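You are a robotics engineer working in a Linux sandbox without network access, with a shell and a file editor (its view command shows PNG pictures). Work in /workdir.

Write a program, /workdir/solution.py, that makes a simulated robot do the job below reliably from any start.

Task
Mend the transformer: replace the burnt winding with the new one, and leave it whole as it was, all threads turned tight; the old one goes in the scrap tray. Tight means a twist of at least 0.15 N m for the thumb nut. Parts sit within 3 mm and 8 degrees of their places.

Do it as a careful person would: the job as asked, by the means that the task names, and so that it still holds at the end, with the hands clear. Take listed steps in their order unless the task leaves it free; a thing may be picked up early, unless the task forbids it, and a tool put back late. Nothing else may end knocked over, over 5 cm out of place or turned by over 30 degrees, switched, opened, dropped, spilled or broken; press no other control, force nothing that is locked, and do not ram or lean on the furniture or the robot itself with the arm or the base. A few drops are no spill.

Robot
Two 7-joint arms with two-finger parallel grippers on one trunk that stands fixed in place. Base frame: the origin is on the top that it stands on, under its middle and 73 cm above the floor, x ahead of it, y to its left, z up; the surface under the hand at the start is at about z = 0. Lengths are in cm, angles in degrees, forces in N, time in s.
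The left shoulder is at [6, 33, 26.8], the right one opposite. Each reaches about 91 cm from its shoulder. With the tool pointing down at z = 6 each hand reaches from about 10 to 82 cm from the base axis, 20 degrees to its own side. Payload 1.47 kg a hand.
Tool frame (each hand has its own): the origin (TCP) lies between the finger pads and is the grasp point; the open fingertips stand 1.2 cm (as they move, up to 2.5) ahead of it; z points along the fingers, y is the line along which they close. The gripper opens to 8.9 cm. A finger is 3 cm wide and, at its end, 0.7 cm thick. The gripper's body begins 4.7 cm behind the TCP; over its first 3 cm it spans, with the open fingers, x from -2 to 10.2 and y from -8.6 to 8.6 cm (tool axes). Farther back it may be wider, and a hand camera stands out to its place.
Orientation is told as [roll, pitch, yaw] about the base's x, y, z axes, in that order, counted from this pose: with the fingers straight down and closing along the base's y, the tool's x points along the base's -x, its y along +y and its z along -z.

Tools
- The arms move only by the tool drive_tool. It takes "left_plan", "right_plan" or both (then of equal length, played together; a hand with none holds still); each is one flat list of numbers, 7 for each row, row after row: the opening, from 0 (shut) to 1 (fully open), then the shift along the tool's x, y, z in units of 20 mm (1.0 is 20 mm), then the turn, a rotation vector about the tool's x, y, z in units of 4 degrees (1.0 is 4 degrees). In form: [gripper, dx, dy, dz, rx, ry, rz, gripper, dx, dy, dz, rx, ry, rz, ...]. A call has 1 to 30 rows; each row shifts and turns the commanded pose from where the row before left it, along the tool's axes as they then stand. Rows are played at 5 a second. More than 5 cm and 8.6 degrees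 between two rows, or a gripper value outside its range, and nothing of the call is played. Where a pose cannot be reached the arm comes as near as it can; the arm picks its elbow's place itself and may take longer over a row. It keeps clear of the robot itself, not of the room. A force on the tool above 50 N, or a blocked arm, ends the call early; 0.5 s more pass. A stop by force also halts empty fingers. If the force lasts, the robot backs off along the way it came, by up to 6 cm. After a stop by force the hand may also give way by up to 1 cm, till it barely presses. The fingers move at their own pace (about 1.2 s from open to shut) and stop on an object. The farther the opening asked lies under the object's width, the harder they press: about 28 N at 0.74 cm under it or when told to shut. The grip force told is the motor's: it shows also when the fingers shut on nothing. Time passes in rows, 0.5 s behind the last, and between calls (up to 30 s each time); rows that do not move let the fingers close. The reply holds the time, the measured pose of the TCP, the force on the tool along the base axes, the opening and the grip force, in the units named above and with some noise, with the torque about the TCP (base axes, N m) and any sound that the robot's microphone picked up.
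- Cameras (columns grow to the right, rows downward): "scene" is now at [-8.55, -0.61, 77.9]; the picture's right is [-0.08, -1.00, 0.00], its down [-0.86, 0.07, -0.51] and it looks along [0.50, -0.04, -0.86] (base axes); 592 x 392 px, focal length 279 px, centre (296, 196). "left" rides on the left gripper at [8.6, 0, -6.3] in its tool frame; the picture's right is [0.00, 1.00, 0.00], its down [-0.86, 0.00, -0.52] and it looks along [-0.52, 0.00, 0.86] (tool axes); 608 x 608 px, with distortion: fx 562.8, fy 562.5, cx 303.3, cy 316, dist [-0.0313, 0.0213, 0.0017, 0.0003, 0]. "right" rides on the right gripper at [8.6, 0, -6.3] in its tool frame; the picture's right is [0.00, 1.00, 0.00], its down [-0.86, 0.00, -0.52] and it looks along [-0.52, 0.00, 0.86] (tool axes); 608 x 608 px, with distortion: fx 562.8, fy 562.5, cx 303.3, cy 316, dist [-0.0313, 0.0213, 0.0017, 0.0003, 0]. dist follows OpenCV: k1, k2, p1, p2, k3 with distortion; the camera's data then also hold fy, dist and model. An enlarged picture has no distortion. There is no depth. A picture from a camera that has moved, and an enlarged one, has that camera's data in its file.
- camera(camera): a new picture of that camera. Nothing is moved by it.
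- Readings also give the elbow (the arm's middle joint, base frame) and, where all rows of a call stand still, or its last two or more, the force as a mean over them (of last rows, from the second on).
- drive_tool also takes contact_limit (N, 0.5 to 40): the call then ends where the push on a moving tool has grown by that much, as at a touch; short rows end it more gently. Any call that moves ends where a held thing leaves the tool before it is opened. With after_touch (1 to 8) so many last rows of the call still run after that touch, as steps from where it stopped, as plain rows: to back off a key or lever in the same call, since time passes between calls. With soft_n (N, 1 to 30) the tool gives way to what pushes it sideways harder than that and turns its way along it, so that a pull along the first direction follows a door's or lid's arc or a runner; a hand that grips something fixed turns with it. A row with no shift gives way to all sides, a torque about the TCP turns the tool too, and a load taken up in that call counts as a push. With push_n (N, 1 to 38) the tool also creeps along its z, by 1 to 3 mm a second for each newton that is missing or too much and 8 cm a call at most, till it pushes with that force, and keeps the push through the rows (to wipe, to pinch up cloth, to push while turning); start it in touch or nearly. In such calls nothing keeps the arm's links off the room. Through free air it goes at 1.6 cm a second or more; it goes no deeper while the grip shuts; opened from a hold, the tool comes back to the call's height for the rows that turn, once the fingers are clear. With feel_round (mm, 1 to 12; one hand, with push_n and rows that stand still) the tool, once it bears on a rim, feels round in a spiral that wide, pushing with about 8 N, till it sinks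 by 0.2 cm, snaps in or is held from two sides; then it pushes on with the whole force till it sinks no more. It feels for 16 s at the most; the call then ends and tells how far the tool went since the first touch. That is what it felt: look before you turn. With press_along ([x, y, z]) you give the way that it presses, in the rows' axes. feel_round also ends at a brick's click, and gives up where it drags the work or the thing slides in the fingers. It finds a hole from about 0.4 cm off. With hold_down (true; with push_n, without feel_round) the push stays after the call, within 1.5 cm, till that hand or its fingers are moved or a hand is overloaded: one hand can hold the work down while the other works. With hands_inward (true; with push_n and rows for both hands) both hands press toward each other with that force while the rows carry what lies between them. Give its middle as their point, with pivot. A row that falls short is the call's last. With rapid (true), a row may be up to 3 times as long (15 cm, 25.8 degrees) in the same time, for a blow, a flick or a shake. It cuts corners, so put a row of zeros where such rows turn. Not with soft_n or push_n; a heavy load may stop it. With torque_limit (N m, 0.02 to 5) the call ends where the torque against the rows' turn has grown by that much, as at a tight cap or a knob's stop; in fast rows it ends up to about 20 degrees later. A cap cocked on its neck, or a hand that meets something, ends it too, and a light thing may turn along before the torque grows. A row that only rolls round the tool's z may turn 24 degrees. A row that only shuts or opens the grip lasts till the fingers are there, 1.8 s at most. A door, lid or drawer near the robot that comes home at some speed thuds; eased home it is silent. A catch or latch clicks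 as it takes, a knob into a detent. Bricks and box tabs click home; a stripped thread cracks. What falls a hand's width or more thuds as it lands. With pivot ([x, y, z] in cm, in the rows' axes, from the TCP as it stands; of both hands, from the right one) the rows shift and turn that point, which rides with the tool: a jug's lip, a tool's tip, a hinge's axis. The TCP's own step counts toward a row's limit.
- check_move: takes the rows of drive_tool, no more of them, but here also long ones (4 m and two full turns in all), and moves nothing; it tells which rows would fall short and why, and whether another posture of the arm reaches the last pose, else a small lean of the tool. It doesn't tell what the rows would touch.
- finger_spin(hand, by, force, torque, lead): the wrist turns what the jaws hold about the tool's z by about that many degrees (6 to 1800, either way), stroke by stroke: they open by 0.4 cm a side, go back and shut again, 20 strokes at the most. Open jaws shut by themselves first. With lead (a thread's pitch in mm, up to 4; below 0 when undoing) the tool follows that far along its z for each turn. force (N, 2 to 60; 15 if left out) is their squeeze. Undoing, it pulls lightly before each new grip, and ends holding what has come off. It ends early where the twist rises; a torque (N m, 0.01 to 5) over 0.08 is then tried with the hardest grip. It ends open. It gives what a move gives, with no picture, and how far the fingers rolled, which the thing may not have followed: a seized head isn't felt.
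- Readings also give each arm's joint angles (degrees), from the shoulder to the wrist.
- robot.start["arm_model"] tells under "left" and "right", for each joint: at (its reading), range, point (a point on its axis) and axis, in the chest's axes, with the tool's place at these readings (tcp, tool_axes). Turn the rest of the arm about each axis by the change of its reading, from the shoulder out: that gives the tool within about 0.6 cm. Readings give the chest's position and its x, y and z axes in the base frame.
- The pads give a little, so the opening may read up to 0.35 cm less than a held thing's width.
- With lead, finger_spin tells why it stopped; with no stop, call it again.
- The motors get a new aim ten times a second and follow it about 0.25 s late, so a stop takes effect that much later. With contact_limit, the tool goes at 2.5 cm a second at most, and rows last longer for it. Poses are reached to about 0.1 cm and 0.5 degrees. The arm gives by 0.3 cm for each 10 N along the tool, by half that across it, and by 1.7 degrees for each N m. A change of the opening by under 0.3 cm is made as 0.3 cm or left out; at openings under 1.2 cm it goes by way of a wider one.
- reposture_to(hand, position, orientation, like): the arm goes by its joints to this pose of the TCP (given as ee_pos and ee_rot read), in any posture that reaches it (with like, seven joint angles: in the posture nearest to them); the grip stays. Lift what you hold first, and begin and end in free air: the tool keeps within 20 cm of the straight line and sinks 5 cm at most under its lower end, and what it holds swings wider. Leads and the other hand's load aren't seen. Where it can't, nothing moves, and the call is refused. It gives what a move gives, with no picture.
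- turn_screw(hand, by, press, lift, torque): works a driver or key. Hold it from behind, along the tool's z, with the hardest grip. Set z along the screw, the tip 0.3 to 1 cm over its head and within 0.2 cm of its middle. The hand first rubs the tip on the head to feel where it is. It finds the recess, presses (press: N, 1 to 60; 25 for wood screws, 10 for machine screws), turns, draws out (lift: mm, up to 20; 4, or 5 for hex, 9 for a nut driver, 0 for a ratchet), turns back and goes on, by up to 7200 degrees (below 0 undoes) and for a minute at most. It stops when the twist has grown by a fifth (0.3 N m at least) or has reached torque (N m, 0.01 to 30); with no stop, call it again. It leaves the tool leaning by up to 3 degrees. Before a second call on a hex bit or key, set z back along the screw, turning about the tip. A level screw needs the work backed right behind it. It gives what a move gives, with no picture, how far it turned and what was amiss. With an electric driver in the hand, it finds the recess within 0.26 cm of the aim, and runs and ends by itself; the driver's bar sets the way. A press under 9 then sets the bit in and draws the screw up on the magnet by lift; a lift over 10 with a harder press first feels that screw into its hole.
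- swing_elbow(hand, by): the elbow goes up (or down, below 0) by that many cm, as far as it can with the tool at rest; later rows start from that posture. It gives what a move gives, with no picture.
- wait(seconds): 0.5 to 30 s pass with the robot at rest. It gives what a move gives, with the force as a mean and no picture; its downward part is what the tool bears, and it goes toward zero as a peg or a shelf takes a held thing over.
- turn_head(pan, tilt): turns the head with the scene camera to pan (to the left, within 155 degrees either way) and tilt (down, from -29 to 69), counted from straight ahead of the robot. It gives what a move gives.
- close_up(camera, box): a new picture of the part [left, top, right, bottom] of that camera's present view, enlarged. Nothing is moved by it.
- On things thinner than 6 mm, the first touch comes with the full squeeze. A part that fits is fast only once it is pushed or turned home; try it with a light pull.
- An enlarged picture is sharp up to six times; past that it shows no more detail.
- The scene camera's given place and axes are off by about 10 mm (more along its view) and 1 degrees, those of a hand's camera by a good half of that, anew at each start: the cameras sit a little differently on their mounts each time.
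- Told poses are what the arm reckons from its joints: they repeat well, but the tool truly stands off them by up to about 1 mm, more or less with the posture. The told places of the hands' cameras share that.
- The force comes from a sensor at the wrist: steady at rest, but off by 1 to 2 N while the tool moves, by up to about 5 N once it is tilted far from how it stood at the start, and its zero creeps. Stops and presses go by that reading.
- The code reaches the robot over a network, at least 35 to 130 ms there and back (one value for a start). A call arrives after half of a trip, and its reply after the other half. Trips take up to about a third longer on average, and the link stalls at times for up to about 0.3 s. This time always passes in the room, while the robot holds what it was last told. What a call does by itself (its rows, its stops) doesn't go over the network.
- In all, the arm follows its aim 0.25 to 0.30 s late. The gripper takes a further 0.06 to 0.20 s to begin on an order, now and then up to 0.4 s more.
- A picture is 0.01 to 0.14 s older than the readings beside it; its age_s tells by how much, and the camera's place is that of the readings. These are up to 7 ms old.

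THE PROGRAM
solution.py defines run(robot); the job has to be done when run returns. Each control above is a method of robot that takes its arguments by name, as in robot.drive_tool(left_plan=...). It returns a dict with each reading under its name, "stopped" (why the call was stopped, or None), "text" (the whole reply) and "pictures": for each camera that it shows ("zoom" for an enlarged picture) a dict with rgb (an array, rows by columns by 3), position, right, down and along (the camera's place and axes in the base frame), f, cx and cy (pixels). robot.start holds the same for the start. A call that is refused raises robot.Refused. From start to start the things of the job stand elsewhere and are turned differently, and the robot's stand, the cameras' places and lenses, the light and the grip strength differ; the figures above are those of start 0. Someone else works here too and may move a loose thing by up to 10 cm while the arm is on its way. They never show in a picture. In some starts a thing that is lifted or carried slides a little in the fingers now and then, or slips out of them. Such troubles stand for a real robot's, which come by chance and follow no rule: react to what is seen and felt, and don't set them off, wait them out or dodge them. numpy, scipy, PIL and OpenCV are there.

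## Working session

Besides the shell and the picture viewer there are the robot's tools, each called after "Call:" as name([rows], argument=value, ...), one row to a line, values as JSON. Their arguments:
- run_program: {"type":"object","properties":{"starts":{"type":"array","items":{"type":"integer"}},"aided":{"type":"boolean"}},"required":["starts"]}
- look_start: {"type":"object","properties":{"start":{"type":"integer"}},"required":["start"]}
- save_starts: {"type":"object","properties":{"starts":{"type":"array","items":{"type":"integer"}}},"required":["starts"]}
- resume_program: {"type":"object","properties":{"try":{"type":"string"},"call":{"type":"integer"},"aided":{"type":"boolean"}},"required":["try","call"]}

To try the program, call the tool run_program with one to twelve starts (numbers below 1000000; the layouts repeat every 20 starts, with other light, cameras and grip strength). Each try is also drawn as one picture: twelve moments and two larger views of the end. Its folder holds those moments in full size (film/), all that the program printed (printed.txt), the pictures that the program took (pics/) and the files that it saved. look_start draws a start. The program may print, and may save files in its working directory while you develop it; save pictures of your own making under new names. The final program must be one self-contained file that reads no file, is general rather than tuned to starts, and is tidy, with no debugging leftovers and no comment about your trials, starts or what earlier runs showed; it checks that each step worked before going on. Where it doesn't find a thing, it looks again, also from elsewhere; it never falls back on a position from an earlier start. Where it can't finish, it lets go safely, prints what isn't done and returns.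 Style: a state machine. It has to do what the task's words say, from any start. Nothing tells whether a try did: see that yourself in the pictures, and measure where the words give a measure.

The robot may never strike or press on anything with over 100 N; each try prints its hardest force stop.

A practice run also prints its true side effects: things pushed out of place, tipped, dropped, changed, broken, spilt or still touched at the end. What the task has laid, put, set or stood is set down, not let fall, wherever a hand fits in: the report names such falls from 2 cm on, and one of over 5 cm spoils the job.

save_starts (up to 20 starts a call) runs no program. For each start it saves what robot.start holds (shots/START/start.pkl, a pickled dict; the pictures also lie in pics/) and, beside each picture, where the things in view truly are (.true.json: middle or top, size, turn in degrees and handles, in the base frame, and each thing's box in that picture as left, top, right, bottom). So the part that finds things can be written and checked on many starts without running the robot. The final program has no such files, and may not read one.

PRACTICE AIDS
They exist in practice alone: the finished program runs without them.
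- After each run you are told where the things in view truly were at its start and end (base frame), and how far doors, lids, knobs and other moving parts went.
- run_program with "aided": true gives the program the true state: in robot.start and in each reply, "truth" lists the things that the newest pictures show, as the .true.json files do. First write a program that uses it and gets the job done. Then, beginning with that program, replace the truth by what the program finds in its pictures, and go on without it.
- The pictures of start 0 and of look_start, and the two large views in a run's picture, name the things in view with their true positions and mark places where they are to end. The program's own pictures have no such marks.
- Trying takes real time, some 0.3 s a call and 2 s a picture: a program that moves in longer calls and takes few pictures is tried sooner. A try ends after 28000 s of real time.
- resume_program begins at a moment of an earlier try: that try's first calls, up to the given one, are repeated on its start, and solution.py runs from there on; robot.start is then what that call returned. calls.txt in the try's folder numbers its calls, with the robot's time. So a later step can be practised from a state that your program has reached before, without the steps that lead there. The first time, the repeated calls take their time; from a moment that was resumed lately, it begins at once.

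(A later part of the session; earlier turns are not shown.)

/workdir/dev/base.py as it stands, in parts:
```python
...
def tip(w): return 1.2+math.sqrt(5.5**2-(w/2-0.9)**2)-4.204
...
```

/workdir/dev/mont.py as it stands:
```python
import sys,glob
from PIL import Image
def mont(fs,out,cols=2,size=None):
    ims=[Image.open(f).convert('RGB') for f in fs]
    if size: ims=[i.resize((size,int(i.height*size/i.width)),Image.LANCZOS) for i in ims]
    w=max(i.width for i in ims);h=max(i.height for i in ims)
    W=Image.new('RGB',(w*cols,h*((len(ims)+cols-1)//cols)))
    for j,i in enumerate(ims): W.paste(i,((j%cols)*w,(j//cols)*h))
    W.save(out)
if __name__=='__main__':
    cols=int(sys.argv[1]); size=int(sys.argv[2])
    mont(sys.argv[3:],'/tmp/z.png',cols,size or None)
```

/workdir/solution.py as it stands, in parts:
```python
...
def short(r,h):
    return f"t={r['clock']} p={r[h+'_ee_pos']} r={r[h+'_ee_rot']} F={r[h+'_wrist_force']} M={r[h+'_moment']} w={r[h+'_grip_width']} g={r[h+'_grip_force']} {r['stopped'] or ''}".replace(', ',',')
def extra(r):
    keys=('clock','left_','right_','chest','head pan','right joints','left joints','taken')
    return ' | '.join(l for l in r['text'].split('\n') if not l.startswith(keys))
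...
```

View /tmp/z.png

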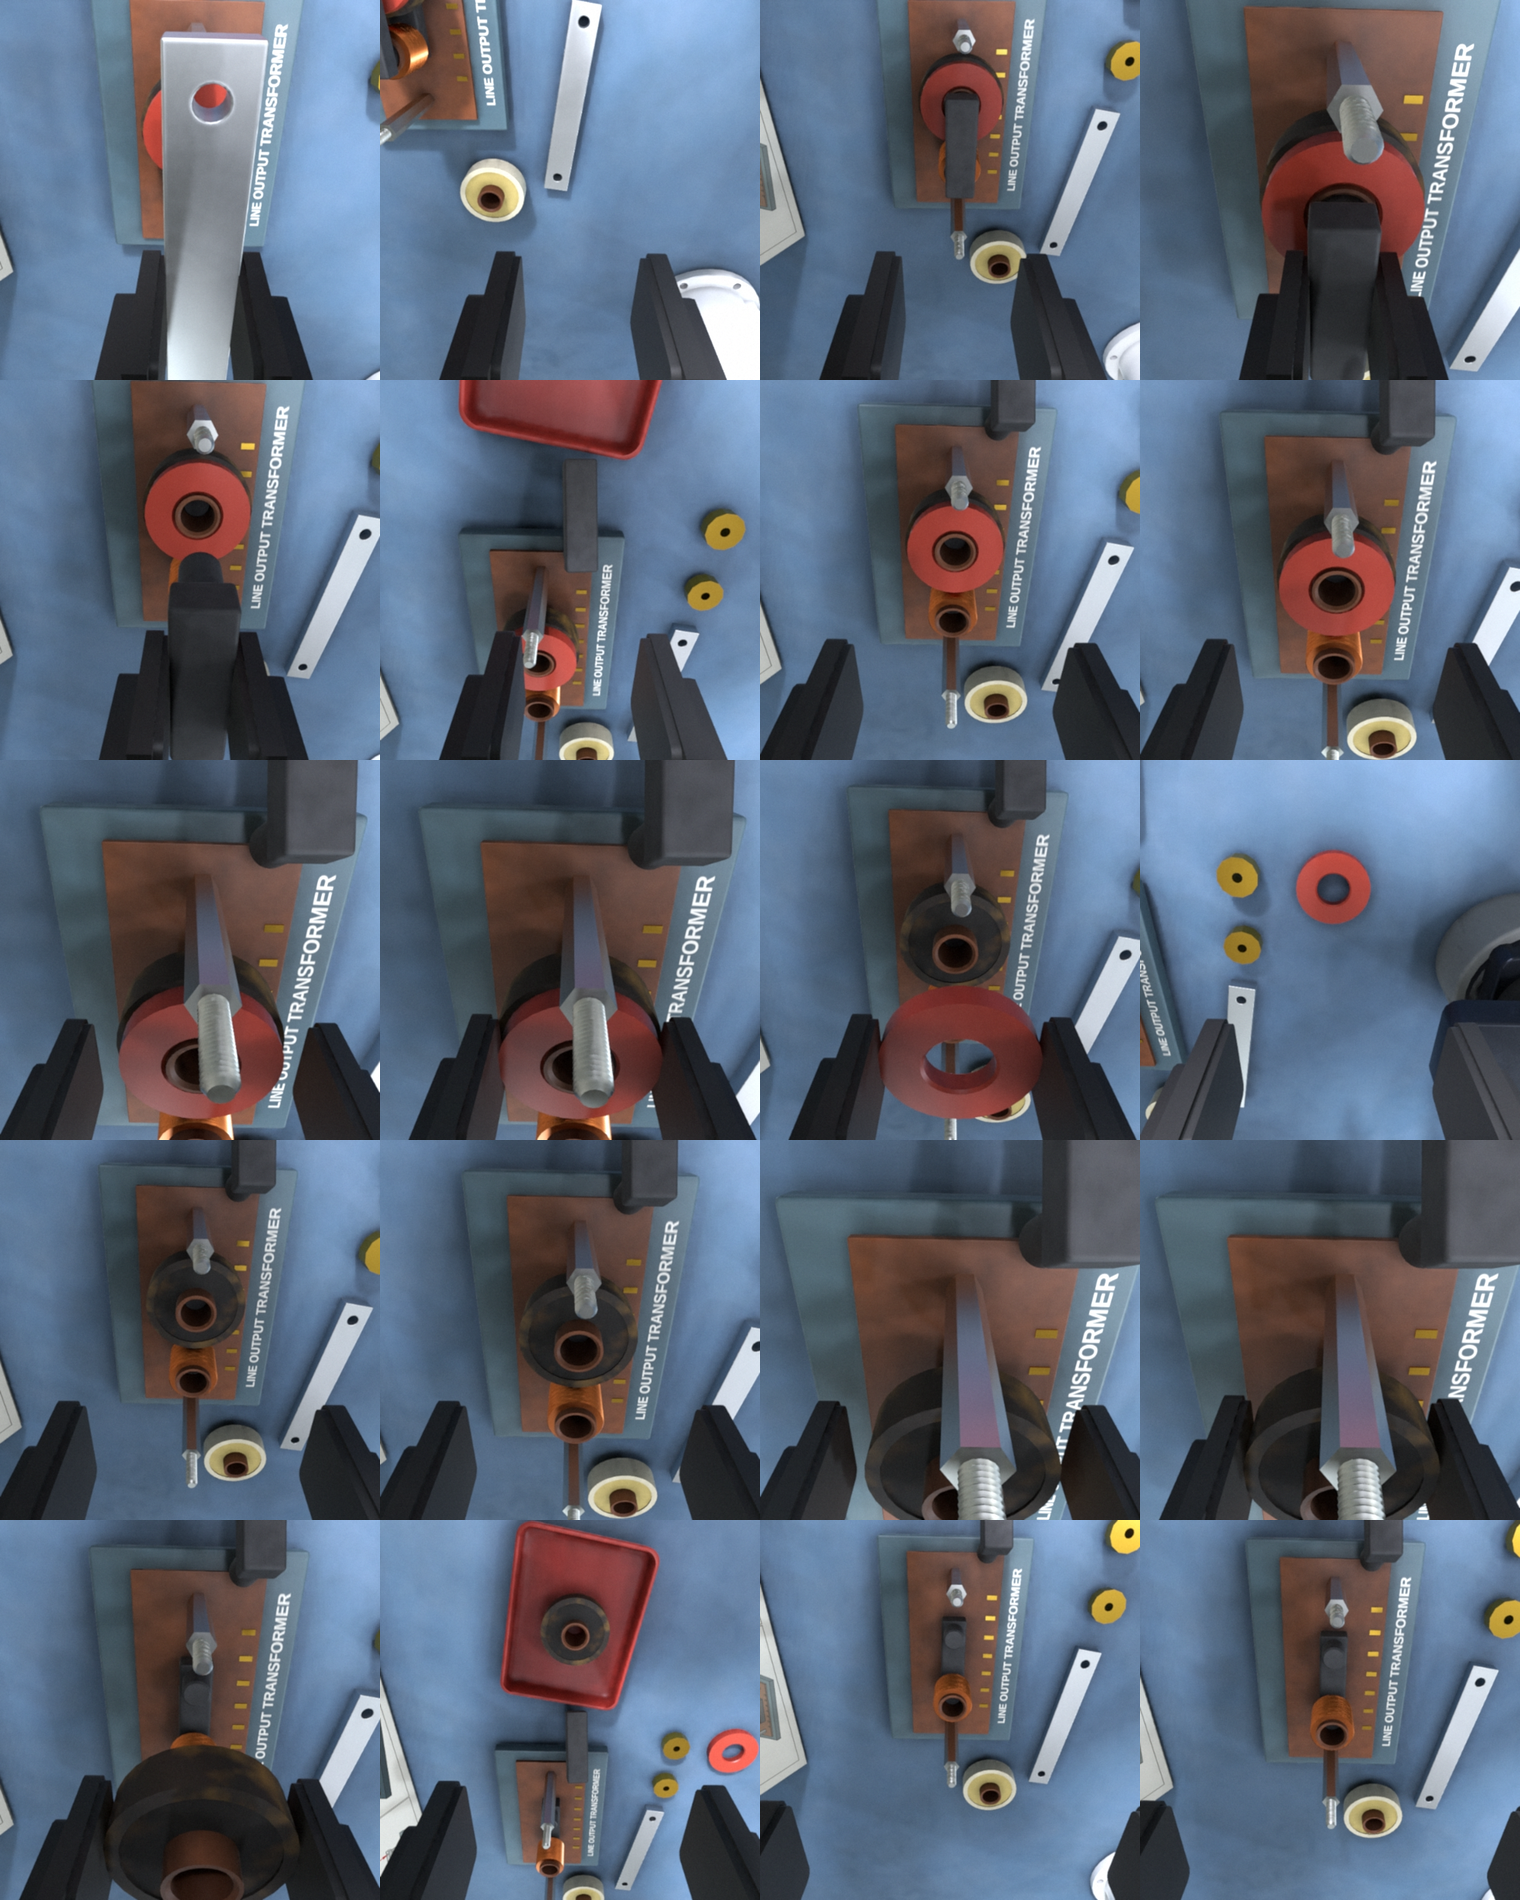

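```bash
cd /workdir
df -h /workdir | tail -1; python3 -c "
import pickle
for i in range(20):
    s=pickle.load(open(f'shots/{i}/start.pkl','rb'))
    print(i,s['left_joint angles'],s['left_elbow'],s['right_joint angles'],s['right_elbow'])
"; python3 - <<'EOF'
from PIL import Image
W=Image.new('RGB',(1200,800))
for k,(i,b) in enumerate([(5,(190,250,310,370)),(3,(140,272,300,392)),(14,(270,240,400,392)),(10,(50,230,230,370)),(6,(350,250,510,390)),(18,(370,260,520,392))]):
    im=Image.open(f'/workdir/shots/{i}/pics/000_scene.png').crop(b); s=400/max(im.size)
    W.paste(im.resize((int(im.width*s),int(im.height*s)),Image.BICUBIC),((k%3)*400,(k//3)*400))
W.save('/tmp/z.png')
EOF
```

```text
/dev/vda        252G  1.5G   80G   2% /
0 [24.3, 0.3, 4.4, 98.1, 0.0, 81.6, -151.4] [10.7, 30.4, 56.1] [-96.9, -63.7, 52.1, 113.8, 48.4, 108.9, 132.8] [13.11, -8.8, 42.7]
1 [60.9, -22.7, -22.8, 124.5, -8.8, 76.7, -138.3] [4.49, 40.0, 55.69] [63.5, -31.6, -24.8, 119.4, -12.7, 89.8, -137.9] [2.9, -44.1, 54.3]
2 [71.8, -52.2, -48.0, 125.3, -36.1, 94.4, -145.6] [3.1, 54.21, 47.49] [33.6, 11.3, 8.8, 92.2, -1.9, 76.8, -137.5] [14.58, -26.31, 54.51]
3 [68.1, -39.3, -27.9, 123.0, -17.2, 92.7, -134.9] [2.72, 47.81, 52.4] [42.7, -13.2, -4.1, 114.6, -0.9, 78.6, -141.0] [5.12, -34.29, 56.5]
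4 [61.5, -26.9, -23.4, 122.2, -10.4, 82.8, -138.4] [3.5, 41.89, 55.08] [77.0, -37.3, -44.4, 123.8, -25.2, 85.2, -138.7] [6.3, -48.21, 52.4]
5 [74.1, -45.1, -43.3, 129.5, -29.2, 87.1, -137.9] [4.5, 51.39, 50.2] [43.7, -13.6, -5.5, 121.2, -1.4, 72.4, -141.2] [5.01, -34.61, 56.5]
6 [50.8, -34.1, -29.9, 133.0, -16.6, 77.9, -151.1] [0.0, 44.5, 53.61] [36.0, -9.1, 4.1, 117.2, 0.7, 71.9, -140.2] [6.17, -32.38, 56.58]
7 [40.1, 4.0, 9.3, 97.7, -0.7, 78.3, -130.6] [11.0, 27.72, 55.68] [83.4, -51.6, -54.8, 119.4, -40.0, 95.0, -142.0] [7.91, -54.39, 47.4]
8 [81.1, -40.2, -50.1, 130.5, -30.3, 79.6, -135.1] [7.49, 49.72, 51.4] [46.2, -15.2, -8.1, 112.7, -2.1, 82.3, -141.3] [4.69, -35.41, 56.4]
9 [48.1, -15.3, -9.8, 108.7, -2.6, 86.4, -141.2] [4.8, 35.6, 56.4] [71.6, -46.6, -41.9, 130.7, -29.1, 87.8, -138.9] [3.5, -51.8, 49.79]
10 [38.0, -19.0, -15.6, 129.0, -5.4, 69.3, -155.0] [3.12, 37.02, 56.21] [82.8, -22.7, -50.6, 121.5, -18.0, 74.1, -140.3] [8.99, -41.7, 55.1]
11 [75.4, -43.1, -42.7, 125.4, -27.5, 89.3, -138.2] [5.11, 50.51, 50.81] [42.5, -12.7, -3.9, 108.7, -0.8, 84.1, -141.2] [5.3, -34.2, 56.49]
12 [59.4, -39.8, -22.7, 123.7, -14.4, 93.7, -139.4] [0.09, 46.99, 52.4] [41.5, -7.7, -12.4, 115.4, -1.8, 72.1, -150.2] [7.61, -33.11, 56.5]
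13 [30.8, 8.9, 9.8, 91.6, -1.5, 79.7, -139.2] [13.8, 27.31, 55.0] [-61.0, -31.9, 34.0, 122.7, 17.2, 84.7, 147.0] [2.89, -21.29, 53.99]
14 [-68.5, -22.8, 37.6, 127.9, 14.5, 71.2, 142.1] [6.19, 24.79, 55.41] [36.8, 14.5, 7.4, 80.8, -1.9, 84.9, -135.9] [15.5, -24.98, 53.9]
15 [61.0, -23.3, -22.1, 116.8, -8.6, 85.1, -138.7] [4.29, 40.21, 55.6] [62.0, -31.6, -24.9, 126.4, -12.9, 83.0, -137.9] [2.61, -43.99, 54.21]
16 [27.0, 8.6, 13.6, 96.1, -2.1, 75.6, -139.1] [13.8, 27.6, 55.01] [-54.4, -9.6, 39.6, 113.5, 6.3, 74.0, 163.1] [8.21, -30.3, 56.39]
17 [39.4, -14.8, 8.6, 108.1, 2.2, 86.5, -132.5] [3.61, 34.0, 56.49] [71.6, -46.2, -42.8, 132.2, -29.5, 85.8, -138.7] [3.59, -51.71, 49.91]
18 [55.9, -44.8, -30.7, 124.7, -21.2, 95.5, -148.8] [-1.6, 48.99, 50.81] [37.2, -7.9, 3.8, 112.1, 0.6, 75.7, -139.2] [6.7, -31.99, 56.48]
19 [61.1, -23.5, -23.2, 123.9, -9.3, 78.3, -138.2] [4.3, 40.29, 55.61] [79.0, -33.5, -48.0, 126.7, -24.9, 78.4, -138.4] [7.31, -46.7, 53.2]
```

View /tmp/z.png

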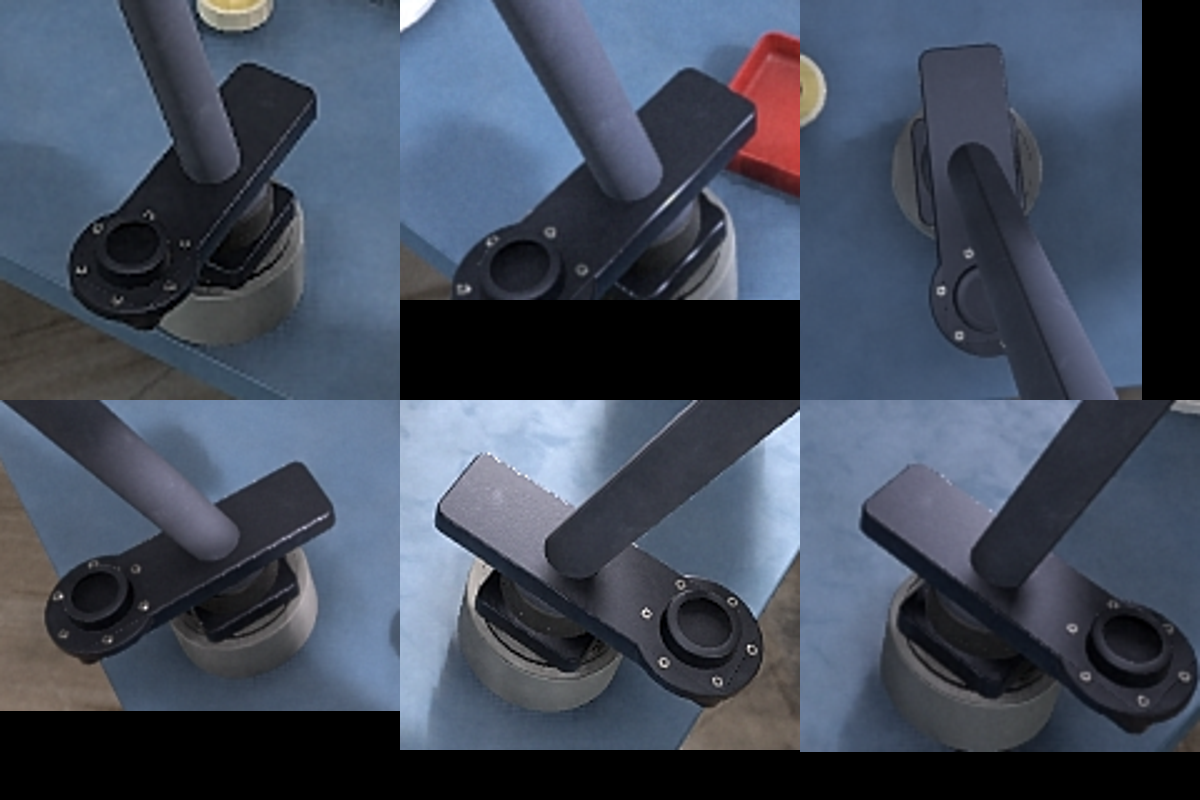

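```bash
cd /workdir && python3 - <<'EOF'
import pickle,numpy as np
def ray(i,u,v):
    p=pickle.load(open(f'shots/{i}/start.pkl','rb'))['pictures']['scene']
    d=p['along']+p['right']*(u-p['cx'])/p['f']+p['down']*(v-p['cy'])/p['f']
    return p['position'],d/np.linalg.norm(d)
def tri(obs):
    A=np.zeros((3,3));b=np.zeros(3)
    for o in obs:
        p,d=ray(*o);M=np.eye(3)-np.outer(d,d);A+=M;b+=M@p
    return np.linalg.solve(A,b).round(1)
c={5:(190,250,3.333),14:(270,240,2.632),6:(350,250,2.5),10:(50,230,2.222)}
f=lambda i,u,v:(i,c[i][0]+u/c[i][2],c[i][1]+v/c[i][2])
print(tri([f(5,243,63),f(14,120,50),f(6,36,108),f(10,298,60)]))
print(tri([f(5,317,90),f(14,202,44),f(6,84,52),f(10,334,112)]))
print('pole foot',tri([f(5,212,168),f(14,168,160),f(6,172,153),f(10,214,138)]))
print('ring',tri([f(5,132,245),f(14,182,295),f(6,302,220),f(10,98,192)]))
# pole axis higher up
print('pole',[ (lambda p,d:(p+d*(0-p[1])/d[1]).round(1))(*ray(*o)) for o in [(5,150,0),(5,200,160),(6,592,150),(10,0,150),(11,510,70),(9,0,135)]])
p,d=ray(*f(14,92,175));print(p+d*(5-p[2])/d[2]);p,d=ray(*f(14,242,165));print(p+d*(5-p[2])/d[2])
EOF
```

```text
[ 7.   2.5 11.2]
[ 7.  -2.6 11.3]
pole foot [-0.3  0.1 11. ]
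ring [-8.   0.1 12.4]
pole [array([-17.2,   0. ,  72.9]), array([-13.1,   0. ,  51.1]), array([-8.2,  0. , 48.1]), array([-7.1,  0. , 42.3]), array([-15. ,   0. ,  70.2]), array([-13.4,   0. ,  70.5])]
[-0.21346517  3.99610006  5.        ]
[-0.54168386 -6.03875454  5.        ]
```

```bash
cd /workdir
mkdir -p dev/src && cat > dev/src/a_head.py <<'EOF'
"""Mend the line output transformer: swap its burnt winding for the new one.

Lengths are in cm and angles in degrees; poses are 4 x 4 matrices in the base frame.
"""
import math
from dataclasses import dataclass, field

import cv2
import numpy as np
from scipy import ndimage
from scipy.spatial.transform import Rotation


class Setback(Exception):
    """A step did not work; the state machine looks again and retries."""


# ---------------------------------------------------------------- geometry

def wrap(angle, period=360.0):
    return (angle + period / 2) % period - period / 2


def shift(x=0.0, y=0.0, z=0.0):
    pose = np.eye(4)
    pose[:3, 3] = x, y, z
    return pose


def turn(x=0.0, y=0.0, z=0.0):
    pose = np.eye(4)
    pose[:3, :3] = Rotation.from_euler("xyz", [x, y, z], degrees=True).as_matrix()
    return pose


def motion(step):
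    """The pose for a shift and a rotation vector."""
    pose = shift(*step[:3])
    pose[:3, :3] = Rotation.from_rotvec(step[3:], degrees=True).as_matrix()
    return pose


def step_of(pose):
    return np.r_[pose[:3, 3], Rotation.from_matrix(pose[:3, :3]).as_rotvec(degrees=True)]


def inv(pose):
    return np.linalg.inv(pose)


def carry(pose, points):
    return np.asarray(points, float) @ pose[:3, :3].T + pose[:3, 3]


def heading(pose):
    return math.degrees(math.atan2(pose[1, 0], pose[0, 0]))


def lean(pose):
    return math.degrees(math.acos(np.clip(pose[2, 2], -1, 1)))


def gap(a, b):
    return float(np.linalg.norm(a[:3, 3] - b[:3, 3]))


def tool_pose(position, yaw, tilt=0.0):
    """Fingers down, turned by yaw, then tilted about the line along which they close."""
    return shift(*position) @ turn(z=yaw) @ turn(y=180 + tilt)


def tool_angles(pose):
    yaw = math.degrees(math.atan2(-pose[0, 1], pose[1, 1]))
    local = (turn(z=-yaw) @ pose)[:3, 2]
    return yaw, math.degrees(math.atan2(-local[0], -local[2]))


def fingertip(opening):
    """How far the fingertips stand ahead of the TCP; they swing on 5.5 cm links."""
    return math.sqrt(5.5 ** 2 - (opening / 2 - 0.9) ** 2) - 3.0


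EOF
cat > dev/e6.py <<'EOF'
import time,pickle
OPEN=8.9
class Hand:
    def __init__(s,robot,side):
        s.robot,s.side,s.reading=robot,side,robot.start
        s.aim=s.pose; s.opening=s.width
        s.shoulder=np.array([6,33 if side=='left' else -33,26.8]); s.n=0
    def read(s,n): return s.reading[f'{s.side}_{n}']
    @property
    def pose(s): return shift(*s.read('ee_pos'))@turn(*s.read('ee_rot'))@turn(y=180)
    @property
    def width(s): return s.read('grip_width')
    def log(s,what):
        r=s.reading;h=s.side
        keys=('clock','left_','right_','chest','head pan','right joints','left joints','taken')
        ex=' | '.join(l for l in r['text'].split('\n') if not l.startswith(keys))
        print(what,f"t={r['clock']} p={r[h+'_ee_pos']} r={r[h+'_ee_rot']} F={r[h+'_wrist_force']} M={r[h+'_moment']} w={r[h+'_grip_width']} g={r[h+'_grip_force']} J7={r[h+'_joint angles'][6]}".replace(', ',','),ex)
    def rows(s,poses,start):
        out=[]
        for p in poses:
            d=step_of(inv(start)@p); start=p
            out+=[min(1,s.opening/OPEN),*(d[:3]/2),*(d[3:]/4)]
        return [float(v) for v in out]
    def play(s,poses,free=True,**kw):
        for i in range(0,len(poses),30):
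            ch=poses[i:i+30]; start=s.aim
            s.reading=s.robot.drive_tool(**{s.side+'_plan':s.rows(ch,start)},**kw)
            s.aim=ch[-1]
            s.log(f"D{np.round(s.aim[:3,3],2)}{kw or ''}")
            if s.reading['stopped']:
                path=[start]+ch
                fine=[a@motion(step_of(inv(a)@b)*t) for a,b in zip(path,path[1:]) for t in np.linspace(0,1,11)]
                m=s.pose
                s.aim=min(fine,key=lambda q:np.linalg.norm(step_of(inv(q)@m)*[1,1,1,.1,.1,.1]))
                return False
            if 'out of reach' in s.reading['text']: raise Setback('reach')
            if 'push_n' in kw: 
                s.aim=s.aim.copy(); s.aim[:3,3]=s.pose[:3,3]
            elif free: s.aim=s.aim@motion(0.5*step_of(inv(s.aim)@s.pose))
        return True
    def line(s,goal,step=4.0,rest=0,**kw):
        d=step_of(inv(s.aim)@goal)
        n=max(1,math.ceil(np.linalg.norm(d[:3])/step),math.ceil(np.linalg.norm(d[3:])/8))
        return s.play([s.aim@motion(d*(k+1)/n) for k in range(n)]+[goal]*rest,**kw)
    def polar(s,pose):
        d=pose[:3,3]-s.shoulder; az=math.degrees(math.atan2(d[1],d[0])); yaw,tilt=tool_angles(pose)
        return np.array([math.hypot(d[0],d[1]),az,pose[2,3],wrap(az-yaw+180),tilt])
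    def unpolar(s,q):
        r,az,z,wr,tilt=q
        return tool_pose([s.shoulder[0]+r*math.cos(math.radians(az)),s.shoulder[1]+r*math.sin(math.radians(az)),z],az-wr+180,tilt)
    def arc(s,goal):
        a,b=s.polar(s.aim),s.polar(goal); d=b-a
        n=max(1,math.ceil(np.linalg.norm([d[0],d[2],math.radians(d[1])*max(a[0],b[0])])/4),math.ceil(math.hypot(d[1]-d[3],d[4])/8))
        return s.play([s.unpolar(a+d*(k+1)/n) for k in range(n-1)]+[goal]*2)
    def grip(s,w): s.opening=w; s.play([s.aim],free=False)
    def roll(s,deg,per=24,**kw):
        n=math.ceil(abs(deg)/per)
        return s.play([s.aim@turn(z=deg*(k+1)/n) for k in range(n)],**kw)
    def up(s,dz,**kw): return s.line(shift(z=dz)@s.aim,**kw)
    def pic(s,tag):
        r=s.robot.camera(camera=s.side); s.n+=1
        pickle.dump(dict(pic=r['pictures'][s.side],pose=s.pose,width=s.width,truth=r['truth'],tag=tag),open(f'v{s.n:03d}_{tag}.pkl','wb'))
        s.truth=r['truth']; return r
def T(h,name,near=None):
    c=[t for t in h.truth if t['name']==name]
    if near is not None: c.sort(key=lambda t:np.linalg.norm(np.array(t['centre'][:2])-near[:2]))
    if c: print('   T',name,c[0]['centre'],c[0]['yaw'],c[0]['tilt']); return c[0]
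def at(p,z,yaw): return tool_pose([p[0],p[1],z],yaw)
def unscrew(h,p):
    az=math.degrees(math.atan2(p[1]+33,p[0]-6))
    h.opening=3.8
    h.arc(at(p,15.5,az+180-140)); h.pic('nut_hover')
    h.line(at(p,12.3,az+180-140),rest=1)
    for k in range(12):
        h.grip(0)
        h.roll(-280,free=False)
        h.up(0.4,free=False,rest=2)
        if h.read('wrist_force')[2]>-2.5: break
        h.opening=3.8; h.up(-0.4+0.078,free=False,rest=2)
        h.roll(280)
    h.up(2.5,step=0.7); h.pic('nut_held')
def put(h,p,z,yaw,w,name,top=17):
    h.arc(at(p,h.aim[2,3],yaw)); h.line(at(p,z+0.8,yaw)); h.pic('put_'+name)
    h.line(at(p,z-0.5,yaw),step=0.2,contact_limit=3)
    h.grip(w); h.line(at(p,z+5,yaw)); h.pic('parked_'+name); h.line(at(p,top,yaw))
def pick(h,p,z,yaw,w,name,lift,sq=0):
    h.opening=w; h.arc(at(p,17,yaw)); h.line(at(p,max(z+5,13.5 if z>6 else 0),yaw),rest=1); h.pic('hover_'+name)
    h.line(at(p,z,yaw),rest=1); h.pic('around_'+name); h.grip(sq)
    h.up(2,step=0.5); h.line(at(p,lift,yaw)); h.pic('held_'+name)
c=np.array([30.8,3.0,0])
spots=dict(n1=c+[-13,-9,0],n2=c+[-12,-3,0],bar=c+[-12,10,0],core=c+[10.5,0,0],collar=c+[-18,-15,0])
def run(robot):
    h=Hand(robot,'right'); l=Hand(robot,'left')
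    l.up(38-l.aim[2,3]); q=l.polar(l.aim); l.arc(l.unpolar([30,q[1],38,q[3],0])); l.arc(l.unpolar([30,50,38,q[3],0]))
    h.opening=8.9
    for k,(p,yaw,tilt) in enumerate([(c+[0,-1,26],-90,0),(c+[0,-1,20],180,0),(c+[0,1,20],120,0),(c+[0,1,20],-20,0),(c+[0,-6,22],-90,20),(c+[4,0,22],180,-20)]):
        h.arc(tool_pose(p,yaw,tilt)); h.pic('cal')
    unscrew(h,c+[0,-6,0]); put(h,spots['n1'],2.7,-90,4,'nut')
    unscrew(h,c+[0,6,0]); put(h,spots['n2'],2.7,-90,4,'nut')
    pick(h,c,8.6+fingertip(2),-90,3.4,'bar',16); put(h,spots['bar'],fingertip(2),-90,3.4,'bar')
    pick(h,c,7.3+fingertip(1.8),-90,3.4,'core',17); put(h,spots['core'],2.3+fingertip(1.8),-90,3.4,'core')
    w=c+[0,-2.2,0]
    pick(h,w,6.05+fingertip(4.8),-115,6.0,'collar',15); put(h,spots['collar'],0.15+fingertip(4.8),-115,6.0,'collar')
    pick(h,w,4.3+fingertip(5.2),-115,6.4,'burnt',16); put(h,np.array([29,-17.7]),1.3+fingertip(5.2),-115,6.4,'burnt')
    h.arc(at(w,15,-115)); h.pic('bare')
    pick(h,np.array([26.9,16.8]),0.9+fingertip(5.2),-90,6.6,'new',16)
EOF
cat dev/src/a_head.py dev/e6.py > solution.py
```

```text
(no output)
```

Call:
run_program(starts=[1], aided=true)

```text
start 1: the program ran to its end; ended at 293 s after 196 calls; force stops 0; side effects: lt winding is still touched; picture: runs/008_start1/film.png
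truly, at the start (base frame, cm): copper coil middle [30.8, 5.2, 5.1], turned -90.0 degrees; new winding middle [26.9, 16.8, 1.7], turned 74.0 degrees; red insulating collar middle [30.8, 0.8, 6.3], turned -90.0 degrees; upper ferrite core middle [30.8, 3.0, 6.8], turned -90.0 degrees; clamp bar middle [30.8, 3.0, 9.1], turned -90.0 degrees; thumb nut middle [30.8, 9.0, 10.3], turned -90.0 degrees; thumb nut middle [30.8, -3.0, 10.3], turned -90.0 degrees; burnt winding middle [30.8, 0.8, 5.1], turned -90.0 degrees; scrap top [29.0, -17.7, 0.4], turned 170.0 degrees; transformer frame middle [30.8, 3.0, 5.3], turned -90.0 degrees; leaflet middle [55.4, -5.5, 13.3], turned -89.0 degrees; scrap tray middle [29.0, -17.7, 1.3], turned 170.0 degrees
truly, at the end (base frame, cm): copper coil middle [30.8, 5.2, 5.1], turned -90.0 degrees; new winding middle [26.9, 16.7, 14.6], turned 74.0 degrees; red insulating collar middle [12.8, -12.0, 0.4], turned -91.0 degrees; upper ferrite core middle [41.4, 3.0, 1.8], turned -90.0 degrees; clamp bar middle [18.8, 13.0, 0.5], turned -90.0 degrees; thumb nut middle [18.9, 0.1, 0.7], turned -124.0 degrees; thumb nut middle [17.8, -5.9, 0.7], turned -113.0 degrees; burnt winding middle [29.0, -17.7, 2.1], turned -90.0 degrees; transformer frame middle [30.8, 3.0, 5.3], turned -90.0 degrees; leaflet middle [55.4, -5.5, 13.3], turned -89.0 degrees; scrap tray middle [29.0, -17.7, 1.3], turned 170.0 degrees
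0] w=6.36 g=0.1 J7=-2.4 
D[30.8  0.8 13.5] t=266.5 p=[30.84,0.71,13.46] r=[0.2,0.0,-115.1] F=[0.4,0.2,0.6] M=[-0.04,0.05,0.0] w=6.36 g=0.0 J7=-6.9 
D[30.8   0.8   6.53] t=267.8 p=[30.74,0.79,6.59] r=[0.2,0.0,-115.1] F=[0.1,0.1,0.5] M=[-0.02,0.0,0.0] w=6.36 g=0.0 J7=-24.6 
D[30.77  0.79  6.56] t=269.8 p=[30.73,0.78,6.59] r=[0.1,0.1,-115.1] F=[0.4,0.0,0.7] M=[-0.02,0.06,0.0] w=5.2 g=27.1 J7=-24.6 
D[30.77  0.79  8.56] t=271.2 p=[30.75,0.78,8.52] r=[0.1,0.1,-115.0] F=[0.2,0.2,-0.2] M=[-0.02,0.02,0.0] w=5.2 g=27.1 J7=-20.0 
D[30.8  0.8 16. ] t=272.2 p=[30.82,0.84,16.0] r=[-0.1,0.0,-115.1] F=[0.7,0.1,-0.3] M=[-0.03,0.09,0.0] w=5.2 g=27.9 J7=-2.7 
D[ 29.  -17.7  16. ] t=274.4 p=[29.07,-17.69,15.99] r=[-0.2,-0.1,-115.1] F=[0.1,0.4,-0.4] M=[-0.07,0.01,0.0] w=5.2 g=27.2 J7=0.3 
D[ 29.   -17.7    4.33] t=275.6 p=[29.0,-17.68,4.33] r=[-0.2,-0.1,-115.2] F=[0.2,0.2,-0.2] M=[-0.04,0.03,0.0] w=5.2 g=27.0 J7=2.3 
D[ 29.   -17.7    3.03]{'contact_limit': 3} t=277.5 p=[29.05,-17.71,3.59] r=[-0.2,-0.1,-115.1] F=[0.3,-0.3,1.0] M=[0.01,0.04,0.01] w=5.2 g=26.5 J7=2.2 stopped in row 6 (right hand): the force on the tool changed by as much as was asked; the commanded pose now lies on the row's line, as far along as the tool got
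D[ 29.   -17.7    3.59] t=278.7 p=[29.05,-17.71,3.59] r=[-0.2,-0.1,-115.1] F=[0.0,-0.2,0.6] M=[0.02,0.01,0.01] w=6.4 g=0.0 J7=2.2 
D[ 29.   -17.7    8.53] t=279.7 p=[29.0,-17.72,8.53] r=[-0.1,0.1,-115.1] F=[0.3,0.4,0.5] M=[-0.06,0.05,0.0] w=6.4 g=0.1 J7=2.1 
D[ 29.  -17.7  17. ] t=281.7 p=[29.06,-17.71,17.05] r=[-0.1,0.1,-114.6] F=[0.1,0.0,0.3] M=[-0.02,0.02,0.01] w=6.4 g=0.0 J7=0.0 
D[30.8  0.8 15. ] t=283.7 p=[30.77,0.81,14.99] r=[0.4,-0.1,-114.6] F=[0.1,0.3,0.4] M=[-0.04,0.02,0.0] w=6.4 g=0.0 J7=-3.2 
D[26.9 16.8 17. ] t=285.6 p=[26.95,16.86,16.94] r=[-0.2,0.0,-90.3] F=[0.3,0.3,0.4] M=[-0.05,0.05,0.0] w=6.72 g=0.2 J7=-38.7 
D[26.9  16.8   8.13] t=287.0 p=[26.98,16.75,8.04] r=[0.2,-0.2,-89.9] F=[0.4,0.3,0.8] M=[-0.05,0.05,0.01] w=6.72 g=0.1 J7=-43.5 
D[26.9  16.8   3.13] t=288.2 p=[26.84,16.82,3.13] r=[-0.1,0.1,-89.9] F=[-0.2,0.2,0.8] M=[-0.01,-0.01,0.01] w=6.72 g=0.2 J7=-46.9 
D[26.87 16.81  3.13] t=290.2 p=[26.92,16.83,3.12] r=[-0.2,0.2,-90.0] F=[0.2,0.1,0.7] M=[-0.04,0.04,0.0] w=5.16 g=26.7 J7=-47.1 
D[26.87 16.81  5.13] t=291.6 p=[26.91,16.78,5.13] r=[-0.2,0.2,-90.0] F=[0.2,0.5,-0.3] M=[-0.08,0.03,0.0] w=5.16 g=27.5 J7=-46.0 
D[26.9 16.8 16. ] t=292.8 p=[26.83,16.77,15.92] r=[0.0,-0.2,-90.1] F=[0.0,0.3,-0.2] M=[-0.05,0.0,0.0] w=5.16 g=27.1 J7=-39.1
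```

```bash
cd /workdir && python3 - <<'EOF'
s=open('dev/e6.py').read()
s=s[:s.index('def run(robot):')]
open('dev/h6.py','w').write(s)
EOF
cat > dev/e7.py <<'EOF'
def trial(h,p,z,yaw,ztop,name,offs,feel=None):
    for o in offs:
        q=p+np.array([o[0],o[1],0])
        h.line(at(q,ztop+0.5,yaw),rest=1)
        h.line(at(q,z-0.4,yaw),step=0.2,contact_limit=5)
        print('### ',name,o,'err',np.round(h.pose[:2,3]-p[:2],2),'above seat %.2f'%(h.pose[2,3]-z))
        if h.pose[2,3]-z>0.25 and feel and o is offs[-2]:
            h.play([h.aim]*2,push_n=8,feel_round=4)
            print('### feel',np.round(h.pose[:2,3]-p[:2],2),'above seat %.2f'%(h.pose[2,3]-z))
        if o is not offs[-1]: h.line(at(h.aim[:2,3],ztop+0.5,yaw),step=0.5,free=False)
def run(robot):
    h=Hand(robot,'right'); h.opening=0; h.n=100
    w=c+[0,-2.2,0]
    offs=[(0.15,0),(0,0.25),(-0.35,0),(0.0,0.0)]
    z=3.4+0.9+fingertip(5.2)
    h.arc(at(w,16,-115)); h.line(at(w,z+4,-115)); h.pic('ins_new')
    trial(h,w,z,-115,z+1.7,'winding',offs,1); h.grip(6.4); h.line(at(w,14,-115)); h.pic('done_new'); T(h,'new winding')
    pick(h,spots['collar'],0.15+fingertip(4.8),-115,6.0,'collar2',15)
    z=6.05+fingertip(4.8)
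    h.arc(at(w,15,-115)); h.line(at(w,z+2.5,-115)); h.pic('ins_collar')
    trial(h,w,z,-115,z+0.9,'collar',offs,1); h.grip(6.0); h.line(at(w,14,-115)); h.pic('done_collar'); T(h,'red insulating collar')
    pick(h,np.array([41.4,3]),2.3+fingertip(1.8),-90,3.4,'core2',17)
    z=7.3+fingertip(1.8)
    h.arc(at(c,17,-90)); h.line(at(c,z+3.5,-90)); h.pic('ins_core')
    trial(h,c,z,-90,z+1.8,'core',offs,1); h.grip(3.4); h.line(at(c,15,-90)); h.pic('done_core'); T(h,'upper ferrite core')
    pick(h,spots['bar'],0.1+fingertip(2),-90,3.4,'bar2',16)
    z=8.7+fingertip(2)
    h.arc(at(c,16,-90)); h.line(at(c,z+3.5,-90)); h.pic('ins_bar')
    trial(h,c,z,-90,z+2.0,'bar',offs,1); h.grip(3.4); h.line(at(c,16,-90)); h.pic('done_bar'); T(h,'clamp bar')
    pick(h,np.array([18.9,0.1]),2.7,-90,4,'nut2',16)
    p=c+[0,6,0]; z=12.3+0.6; yaw=59+180+140
    h.arc(at(p,16,yaw)); h.line(at(p,z+2,yaw)); h.pic('ins_nut')
    trial(h,p,z,yaw,z+0.4,'nut',offs,1); h.pic('on_nut'); T(h,'thumb nut',p)
EOF
cat dev/src/a_head.py dev/h6.py dev/e7.py > solution.py
```

```text
(no output)
```

Call:
resume_program(try="008_start1", call=196, aided=true)

```text
start 1: the program ran to its end; ended at 458 s after 124 calls; force stops 0; side effects: lt nut1 is still touched; picture: runs/009_start1/film.png
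truly, at the start (base frame, cm): copper coil middle [30.8, 5.2, 5.1], turned -90.0 degrees; new winding middle [26.9, 16.8, 1.7], turned 74.0 degrees; red insulating collar middle [30.8, 0.8, 6.3], turned -90.0 degrees; upper ferrite core middle [30.8, 3.0, 6.8], turned -90.0 degrees; clamp bar middle [30.8, 3.0, 9.1], turned -90.0 degrees; thumb nut middle [30.8, 9.0, 10.3], turned -90.0 degrees; thumb nut middle [30.8, -3.0, 10.3], turned -90.0 degrees; burnt winding middle [30.8, 0.8, 5.1], turned -90.0 degrees; scrap top [29.0, -17.7, 0.4], turned 170.0 degrees; transformer frame middle [30.8, 3.0, 5.3], turned -90.0 degrees; leaflet middle [55.4, -5.5, 13.3], turned -89.0 degrees; scrap tray middle [29.0, -17.7, 1.3], turned 170.0 degrees
truly, at the end (base frame, cm): copper coil middle [30.8, 5.1, 5.1], turned -89.0 degrees; new winding middle [30.8, 0.7, 5.1], turned 53.0 degrees; red insulating collar middle [30.7, 0.7, 6.3], turned -90.0 degrees; upper ferrite core middle [30.9, 2.9, 6.8], turned -90.0 degrees; clamp bar middle [30.8, 3.0, 9.1], turned -90.0 degrees; thumb nut middle [31.0, 9.0, 11.3], turned -18.0 degrees; thumb nut middle [17.8, -5.9, 0.7], turned -113.0 degrees; burnt winding middle [29.0, -17.7, 2.1], turned -90.0 degrees; transformer frame middle [30.7, 3.0, 5.3], turned -90.0 degrees; leaflet middle [55.4, -5.5, 13.3], turned -89.0 degrees; scrap tray middle [29.0, -17.7, 1.3], turned 170.0 degrees
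pped in row 6 (right hand): the force on the tool changed by as much as was asked; the commanded pose now lies on the row's line, as far along as the tool got
###  nut (0.15, 0) err [0.11 0.02] above seat 0.23
D[30.94  9.01 13.8 ] t=439.8 p=[30.99,9.0,13.87] r=[-0.1,0.2,19.1] F=[-0.3,-0.6,-0.2] M=[0.08,-0.04,0.0] w=2.6 g=28.4 J7=-135.3 
D[30.8   9.25 13.8 ] t=440.8 p=[30.82,9.3,13.82] r=[-0.1,0.2,19.1] F=[0.2,-0.3,0.0] M=[0.05,0.04,0.01] w=2.6 g=28.0 J7=-134.7 
D[30.8   9.25 12.5 ]{'contact_limit': 5} t=442.5 p=[30.82,9.29,13.21] r=[-0.2,0.2,19.1] F=[0.3,-0.4,0.7] M=[0.08,0.03,0.01] w=2.56 g=28.0 J7=-134.4 stopped in row 5 (right hand): the force on the tool changed by as much as was asked; the commanded pose now lies on the row's line, as far along as the tool got
###  nut (0, 0.25) err [0.02 0.29] above seat 0.31
D[30.81  9.26 13.8 ] t=443.5 p=[30.78,9.27,13.79] r=[0.0,-0.2,19.1] F=[-0.1,-0.5,0.0] M=[0.07,-0.01,0.0] w=2.56 g=28.1 J7=-134.7 
D[30.45  9.   13.8 ] t=444.5 p=[30.51,8.99,13.78] r=[0.0,-0.2,19.1] F=[0.0,-0.5,0.1] M=[0.08,0.0,0.01] w=2.56 g=27.9 J7=-134.8 
D[30.45  9.   12.5 ]{'contact_limit': 5} t=446.4 p=[30.5,9.02,13.21] r=[0.0,-0.1,19.1] F=[0.2,-0.7,1.0] M=[0.05,0.06,0.01] w=2.56 g=27.9 J7=-134.4 stopped in row 7 (right hand): the force on the tool changed by as much as was asked; the commanded pose now lies on the row's line, as far along as the tool got
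###  nut (-0.35, 0) err [-0.3   0.02] above seat 0.31
D[30.47  9.   13.22]{'push_n': 8, 'feel_round': 4} t=455.0 p=[30.7,8.94,12.71] r=[0.4,-0.6,18.7] F=[-0.2,0.1,1.1] M=[0.05,0.0,0.02] w=2.56 g=27.8 J7=-134.1 the right tool went since the first touch: [0.15, -0.15, -0.48] | stopped in row 2 (right hand): it sank and bears again, or is held from two sides; the commanded pose is now the measured one
### feel [-0.1  -0.06] above seat -0.19
D[30.47  9.   13.8 ] t=456.0 p=[30.69,8.94,13.31] r=[0.3,-0.5,18.7] F=[-0.1,-0.4,-0.1] M=[0.06,-0.01,0.01] w=2.56 g=28.3 J7=-134.4 
D[30.8  9.  13.8] t=457.0 p=[31.01,8.96,13.27] r=[0.4,-0.5,18.7] F=[-0.1,-0.2,-0.4] M=[0.03,-0.02,0.01] w=2.56 g=27.8 J7=-134.6 
D[30.8  9.  12.5]{'contact_limit': 5} t=458.2 p=[31.0,8.93,13.11] r=[0.4,-0.5,18.7] F=[-0.4,-0.2,0.7] M=[0.05,-0.06,0.01] w=2.56 g=28.0 J7=-134.5 stopped in row 3 (right hand): the force on the tool changed by as much as was asked; the commanded pose now lies on the row's line, as far along as the tool got
###  nut (0.0, 0.0) err [ 0.2  -0.07] above seat 0.21
   T thumb nut [31.0, 9.0, 11.3] -18.0 0
```

```bash
cd /workdir; grep "###\|  T \|feel_round" runs/009_start1/printed.txt | cut -c1-420
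```

```text
###  winding (0.15, 0) err [0.05 0.07] above seat -0.04
###  winding (0, 0.25) err [0.04 0.2 ] above seat 1.46
###  winding (-0.35, 0) err [-0.41  0.08] above seat 1.57
D[30.43  0.81  8.1 ]{'push_n': 8, 'feel_round': 4} t=312.9 p=[30.71,0.82,6.51] r=[0.1,0.1,-115.3] F=[-0.1,-0.6,1.6] M=[-0.01,0.04,0.01] w=5.16 g=27.5 J7=-29.2 the right tool went since the first touch: [0.25, -0.1, -1.61] | stopped in row 2 (right hand): it sank and bears again, or is held from two sides; the commanded pose is now the measured one
### feel [-0.09  0.02] above seat -0.02
###  winding (0.0, 0.0) err [0.06 0.04] above seat -0.05
   T new winding [30.8, 0.8, 5.1] 50.0 0
###  collar (0.15, 0) err [ 0.19 -0.04] above seat 0.90
###  collar (0, 0.25) err [0.05 0.29] above seat 0.90
###  collar (-0.35, 0) err [-0.31  0.07] above seat 0.92
D[30.44  0.8   9.25]{'push_n': 8, 'feel_round': 4} t=350.8 p=[30.71,0.63,8.33] r=[0.1,0.4,-115.2] F=[0.2,0.6,1.1] M=[0.03,-0.01,0.0] w=4.76 g=26.6 J7=-9.1 the right tool went since the first touch: [0.22, -0.25, -0.91] | stopped in row 2 (right hand): it sank and bears again, or is held from two sides; the commanded pose is now the measured one
### feel [-0.09 -0.17] above seat -0.01
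###  collar (0.0, 0.0) err [ 0.13 -0.06] above seat 0.01
   T red insulating collar [30.9, 0.7, 6.3] -91.0 0
###  core (0.15, 0) err [ 0.13 -0.05] above seat -0.01
###  core (0, 0.25) err [0.01 0.3 ] above seat 1.79
###  core (-0.35, 0) err [-0.31 -0.01] above seat 1.79
D[30.47  2.99 11.6 ]{'push_n': 8, 'feel_round': 4} t=383.8 p=[30.61,2.83,9.78] r=[0.4,0.1,-90.2] F=[0.3,-0.4,1.0] M=[0.11,-0.02,0.02] w=1.8 g=27.5 J7=-31.2 the right tool went since the first touch: [0.09, -0.24, -1.79] | stopped in row 2 (right hand): it sank and bears again, or is held from two sides; the commanded pose is now the measured one
### feel [-0.19 -0.17] above seat -0.02
###  core (0.0, 0.0) err [ 0.1  -0.13] above seat 0.00
   T upper ferrite core [30.9, 2.9, 6.8] -90.0 0
###  bar (0.15, 0) err [ 0.14 -0.01] above seat 2.04
###  bar (0, 0.25) err [0.01 0.32] above seat 2.03
###  bar (-0.35, 0) err [-0.31  0.03] above seat 2.04
D[30.47  3.   13.24]{'push_n': 8, 'feel_round': 4} t=417.5 p=[30.7,3.06,11.2] r=[0.7,-1.8,-90.1] F=[-0.1,-0.9,1.4] M=[0.03,0.02,0.01] w=2.0 g=28.1 J7=-29.6 the right tool went since the first touch: [0.16, 0.02, -2.05] | stopped in row 2 (right hand): it sank and bears again, or is held from two sides; the commanded pose is now the measured one
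### feel [-0.1   0.06] above seat 0.00
###  bar (0.0, 0.0) err [0.06 0.12] above seat 0.03
   T clamp bar [30.9, 3.0, 9.1] -90.0 0
###  nut (0.15, 0) err [0.11 0.02] above seat 0.23
###  nut (0, 0.25) err [0.02 0.29] above seat 0.31
###  nut (-0.35, 0) err [-0.3   0.02] above seat 0.31
D[30.47  9.   13.22]{'push_n': 8, 'feel_round': 4} t=455.0 p=[30.7,8.94,12.71] r=[0.4,-0.6,18.7] F=[-0.2,0.1,1.1] M=[0.05,0.0,0.02] w=2.56 g=27.8 J7=-134.1 the right tool went since the first touch: [0.15, -0.15, -0.48] | stopped in row 2 (right hand): it sank and bears again, or is held from two sides; the commanded pose is now the measured one
### feel [-0.1  -0.06] above seat -0.19
###  nut (0.0, 0.0) err [ 0.2  -0.07] above seat 0.21
   T thumb nut [31.0, 9.0, 11.3] -18.0 0
```

```bash
cd /workdir && sed -i "s/            if s.reading\['stopped'\]:/            if 'the measured one' in s.reading['text']: s.aim=s.pose; return False\n            if s.reading['stopped']:/" dev/h6.py && cat > dev/e8.py <<'EOF'
def run(robot):
    h=Hand(robot,'right'); h.opening=0; h.n=200
    p=np.array([30.75,9,0]); yaw=19
    h.line(at(p,13.7,yaw)); h.line(at(p,12.3,yaw),step=0.2,contact_limit=5)
    h.pic('x'); T(h,'thumb nut',p)
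    if h.pose[2,3]>13.0: h.play([h.aim]*2,push_n=8,feel_round=4)
    h.pic('x'); T(h,'thumb nut',p)
    z=h.pose[2,3]
    h.line(at(p,z-0.15,yaw),free=False,rest=2)
    for k in range(10):
        ok=h.roll(270,free=False,torque_limit=0.06)
        h.pic('x'); T(h,'thumb nut',p); T(h,'transformer frame')
        if not ok: break
        h.up(-0.075,free=False)
        h.grip(3.8); h.roll(-270); h.grip(0)
    for k in range(6):
        h.roll(4,per=2,free=False); h.play([h.aim]*3,free=False)
        h.pic('x'); T(h,'thumb nut',p); T(h,'transformer frame')
EOF
cat dev/src/a_head.py dev/h6.py dev/e8.py > solution.py; tail -1 runs/009_start1/calls.txt
```

```text
320 458.3 s camera
```

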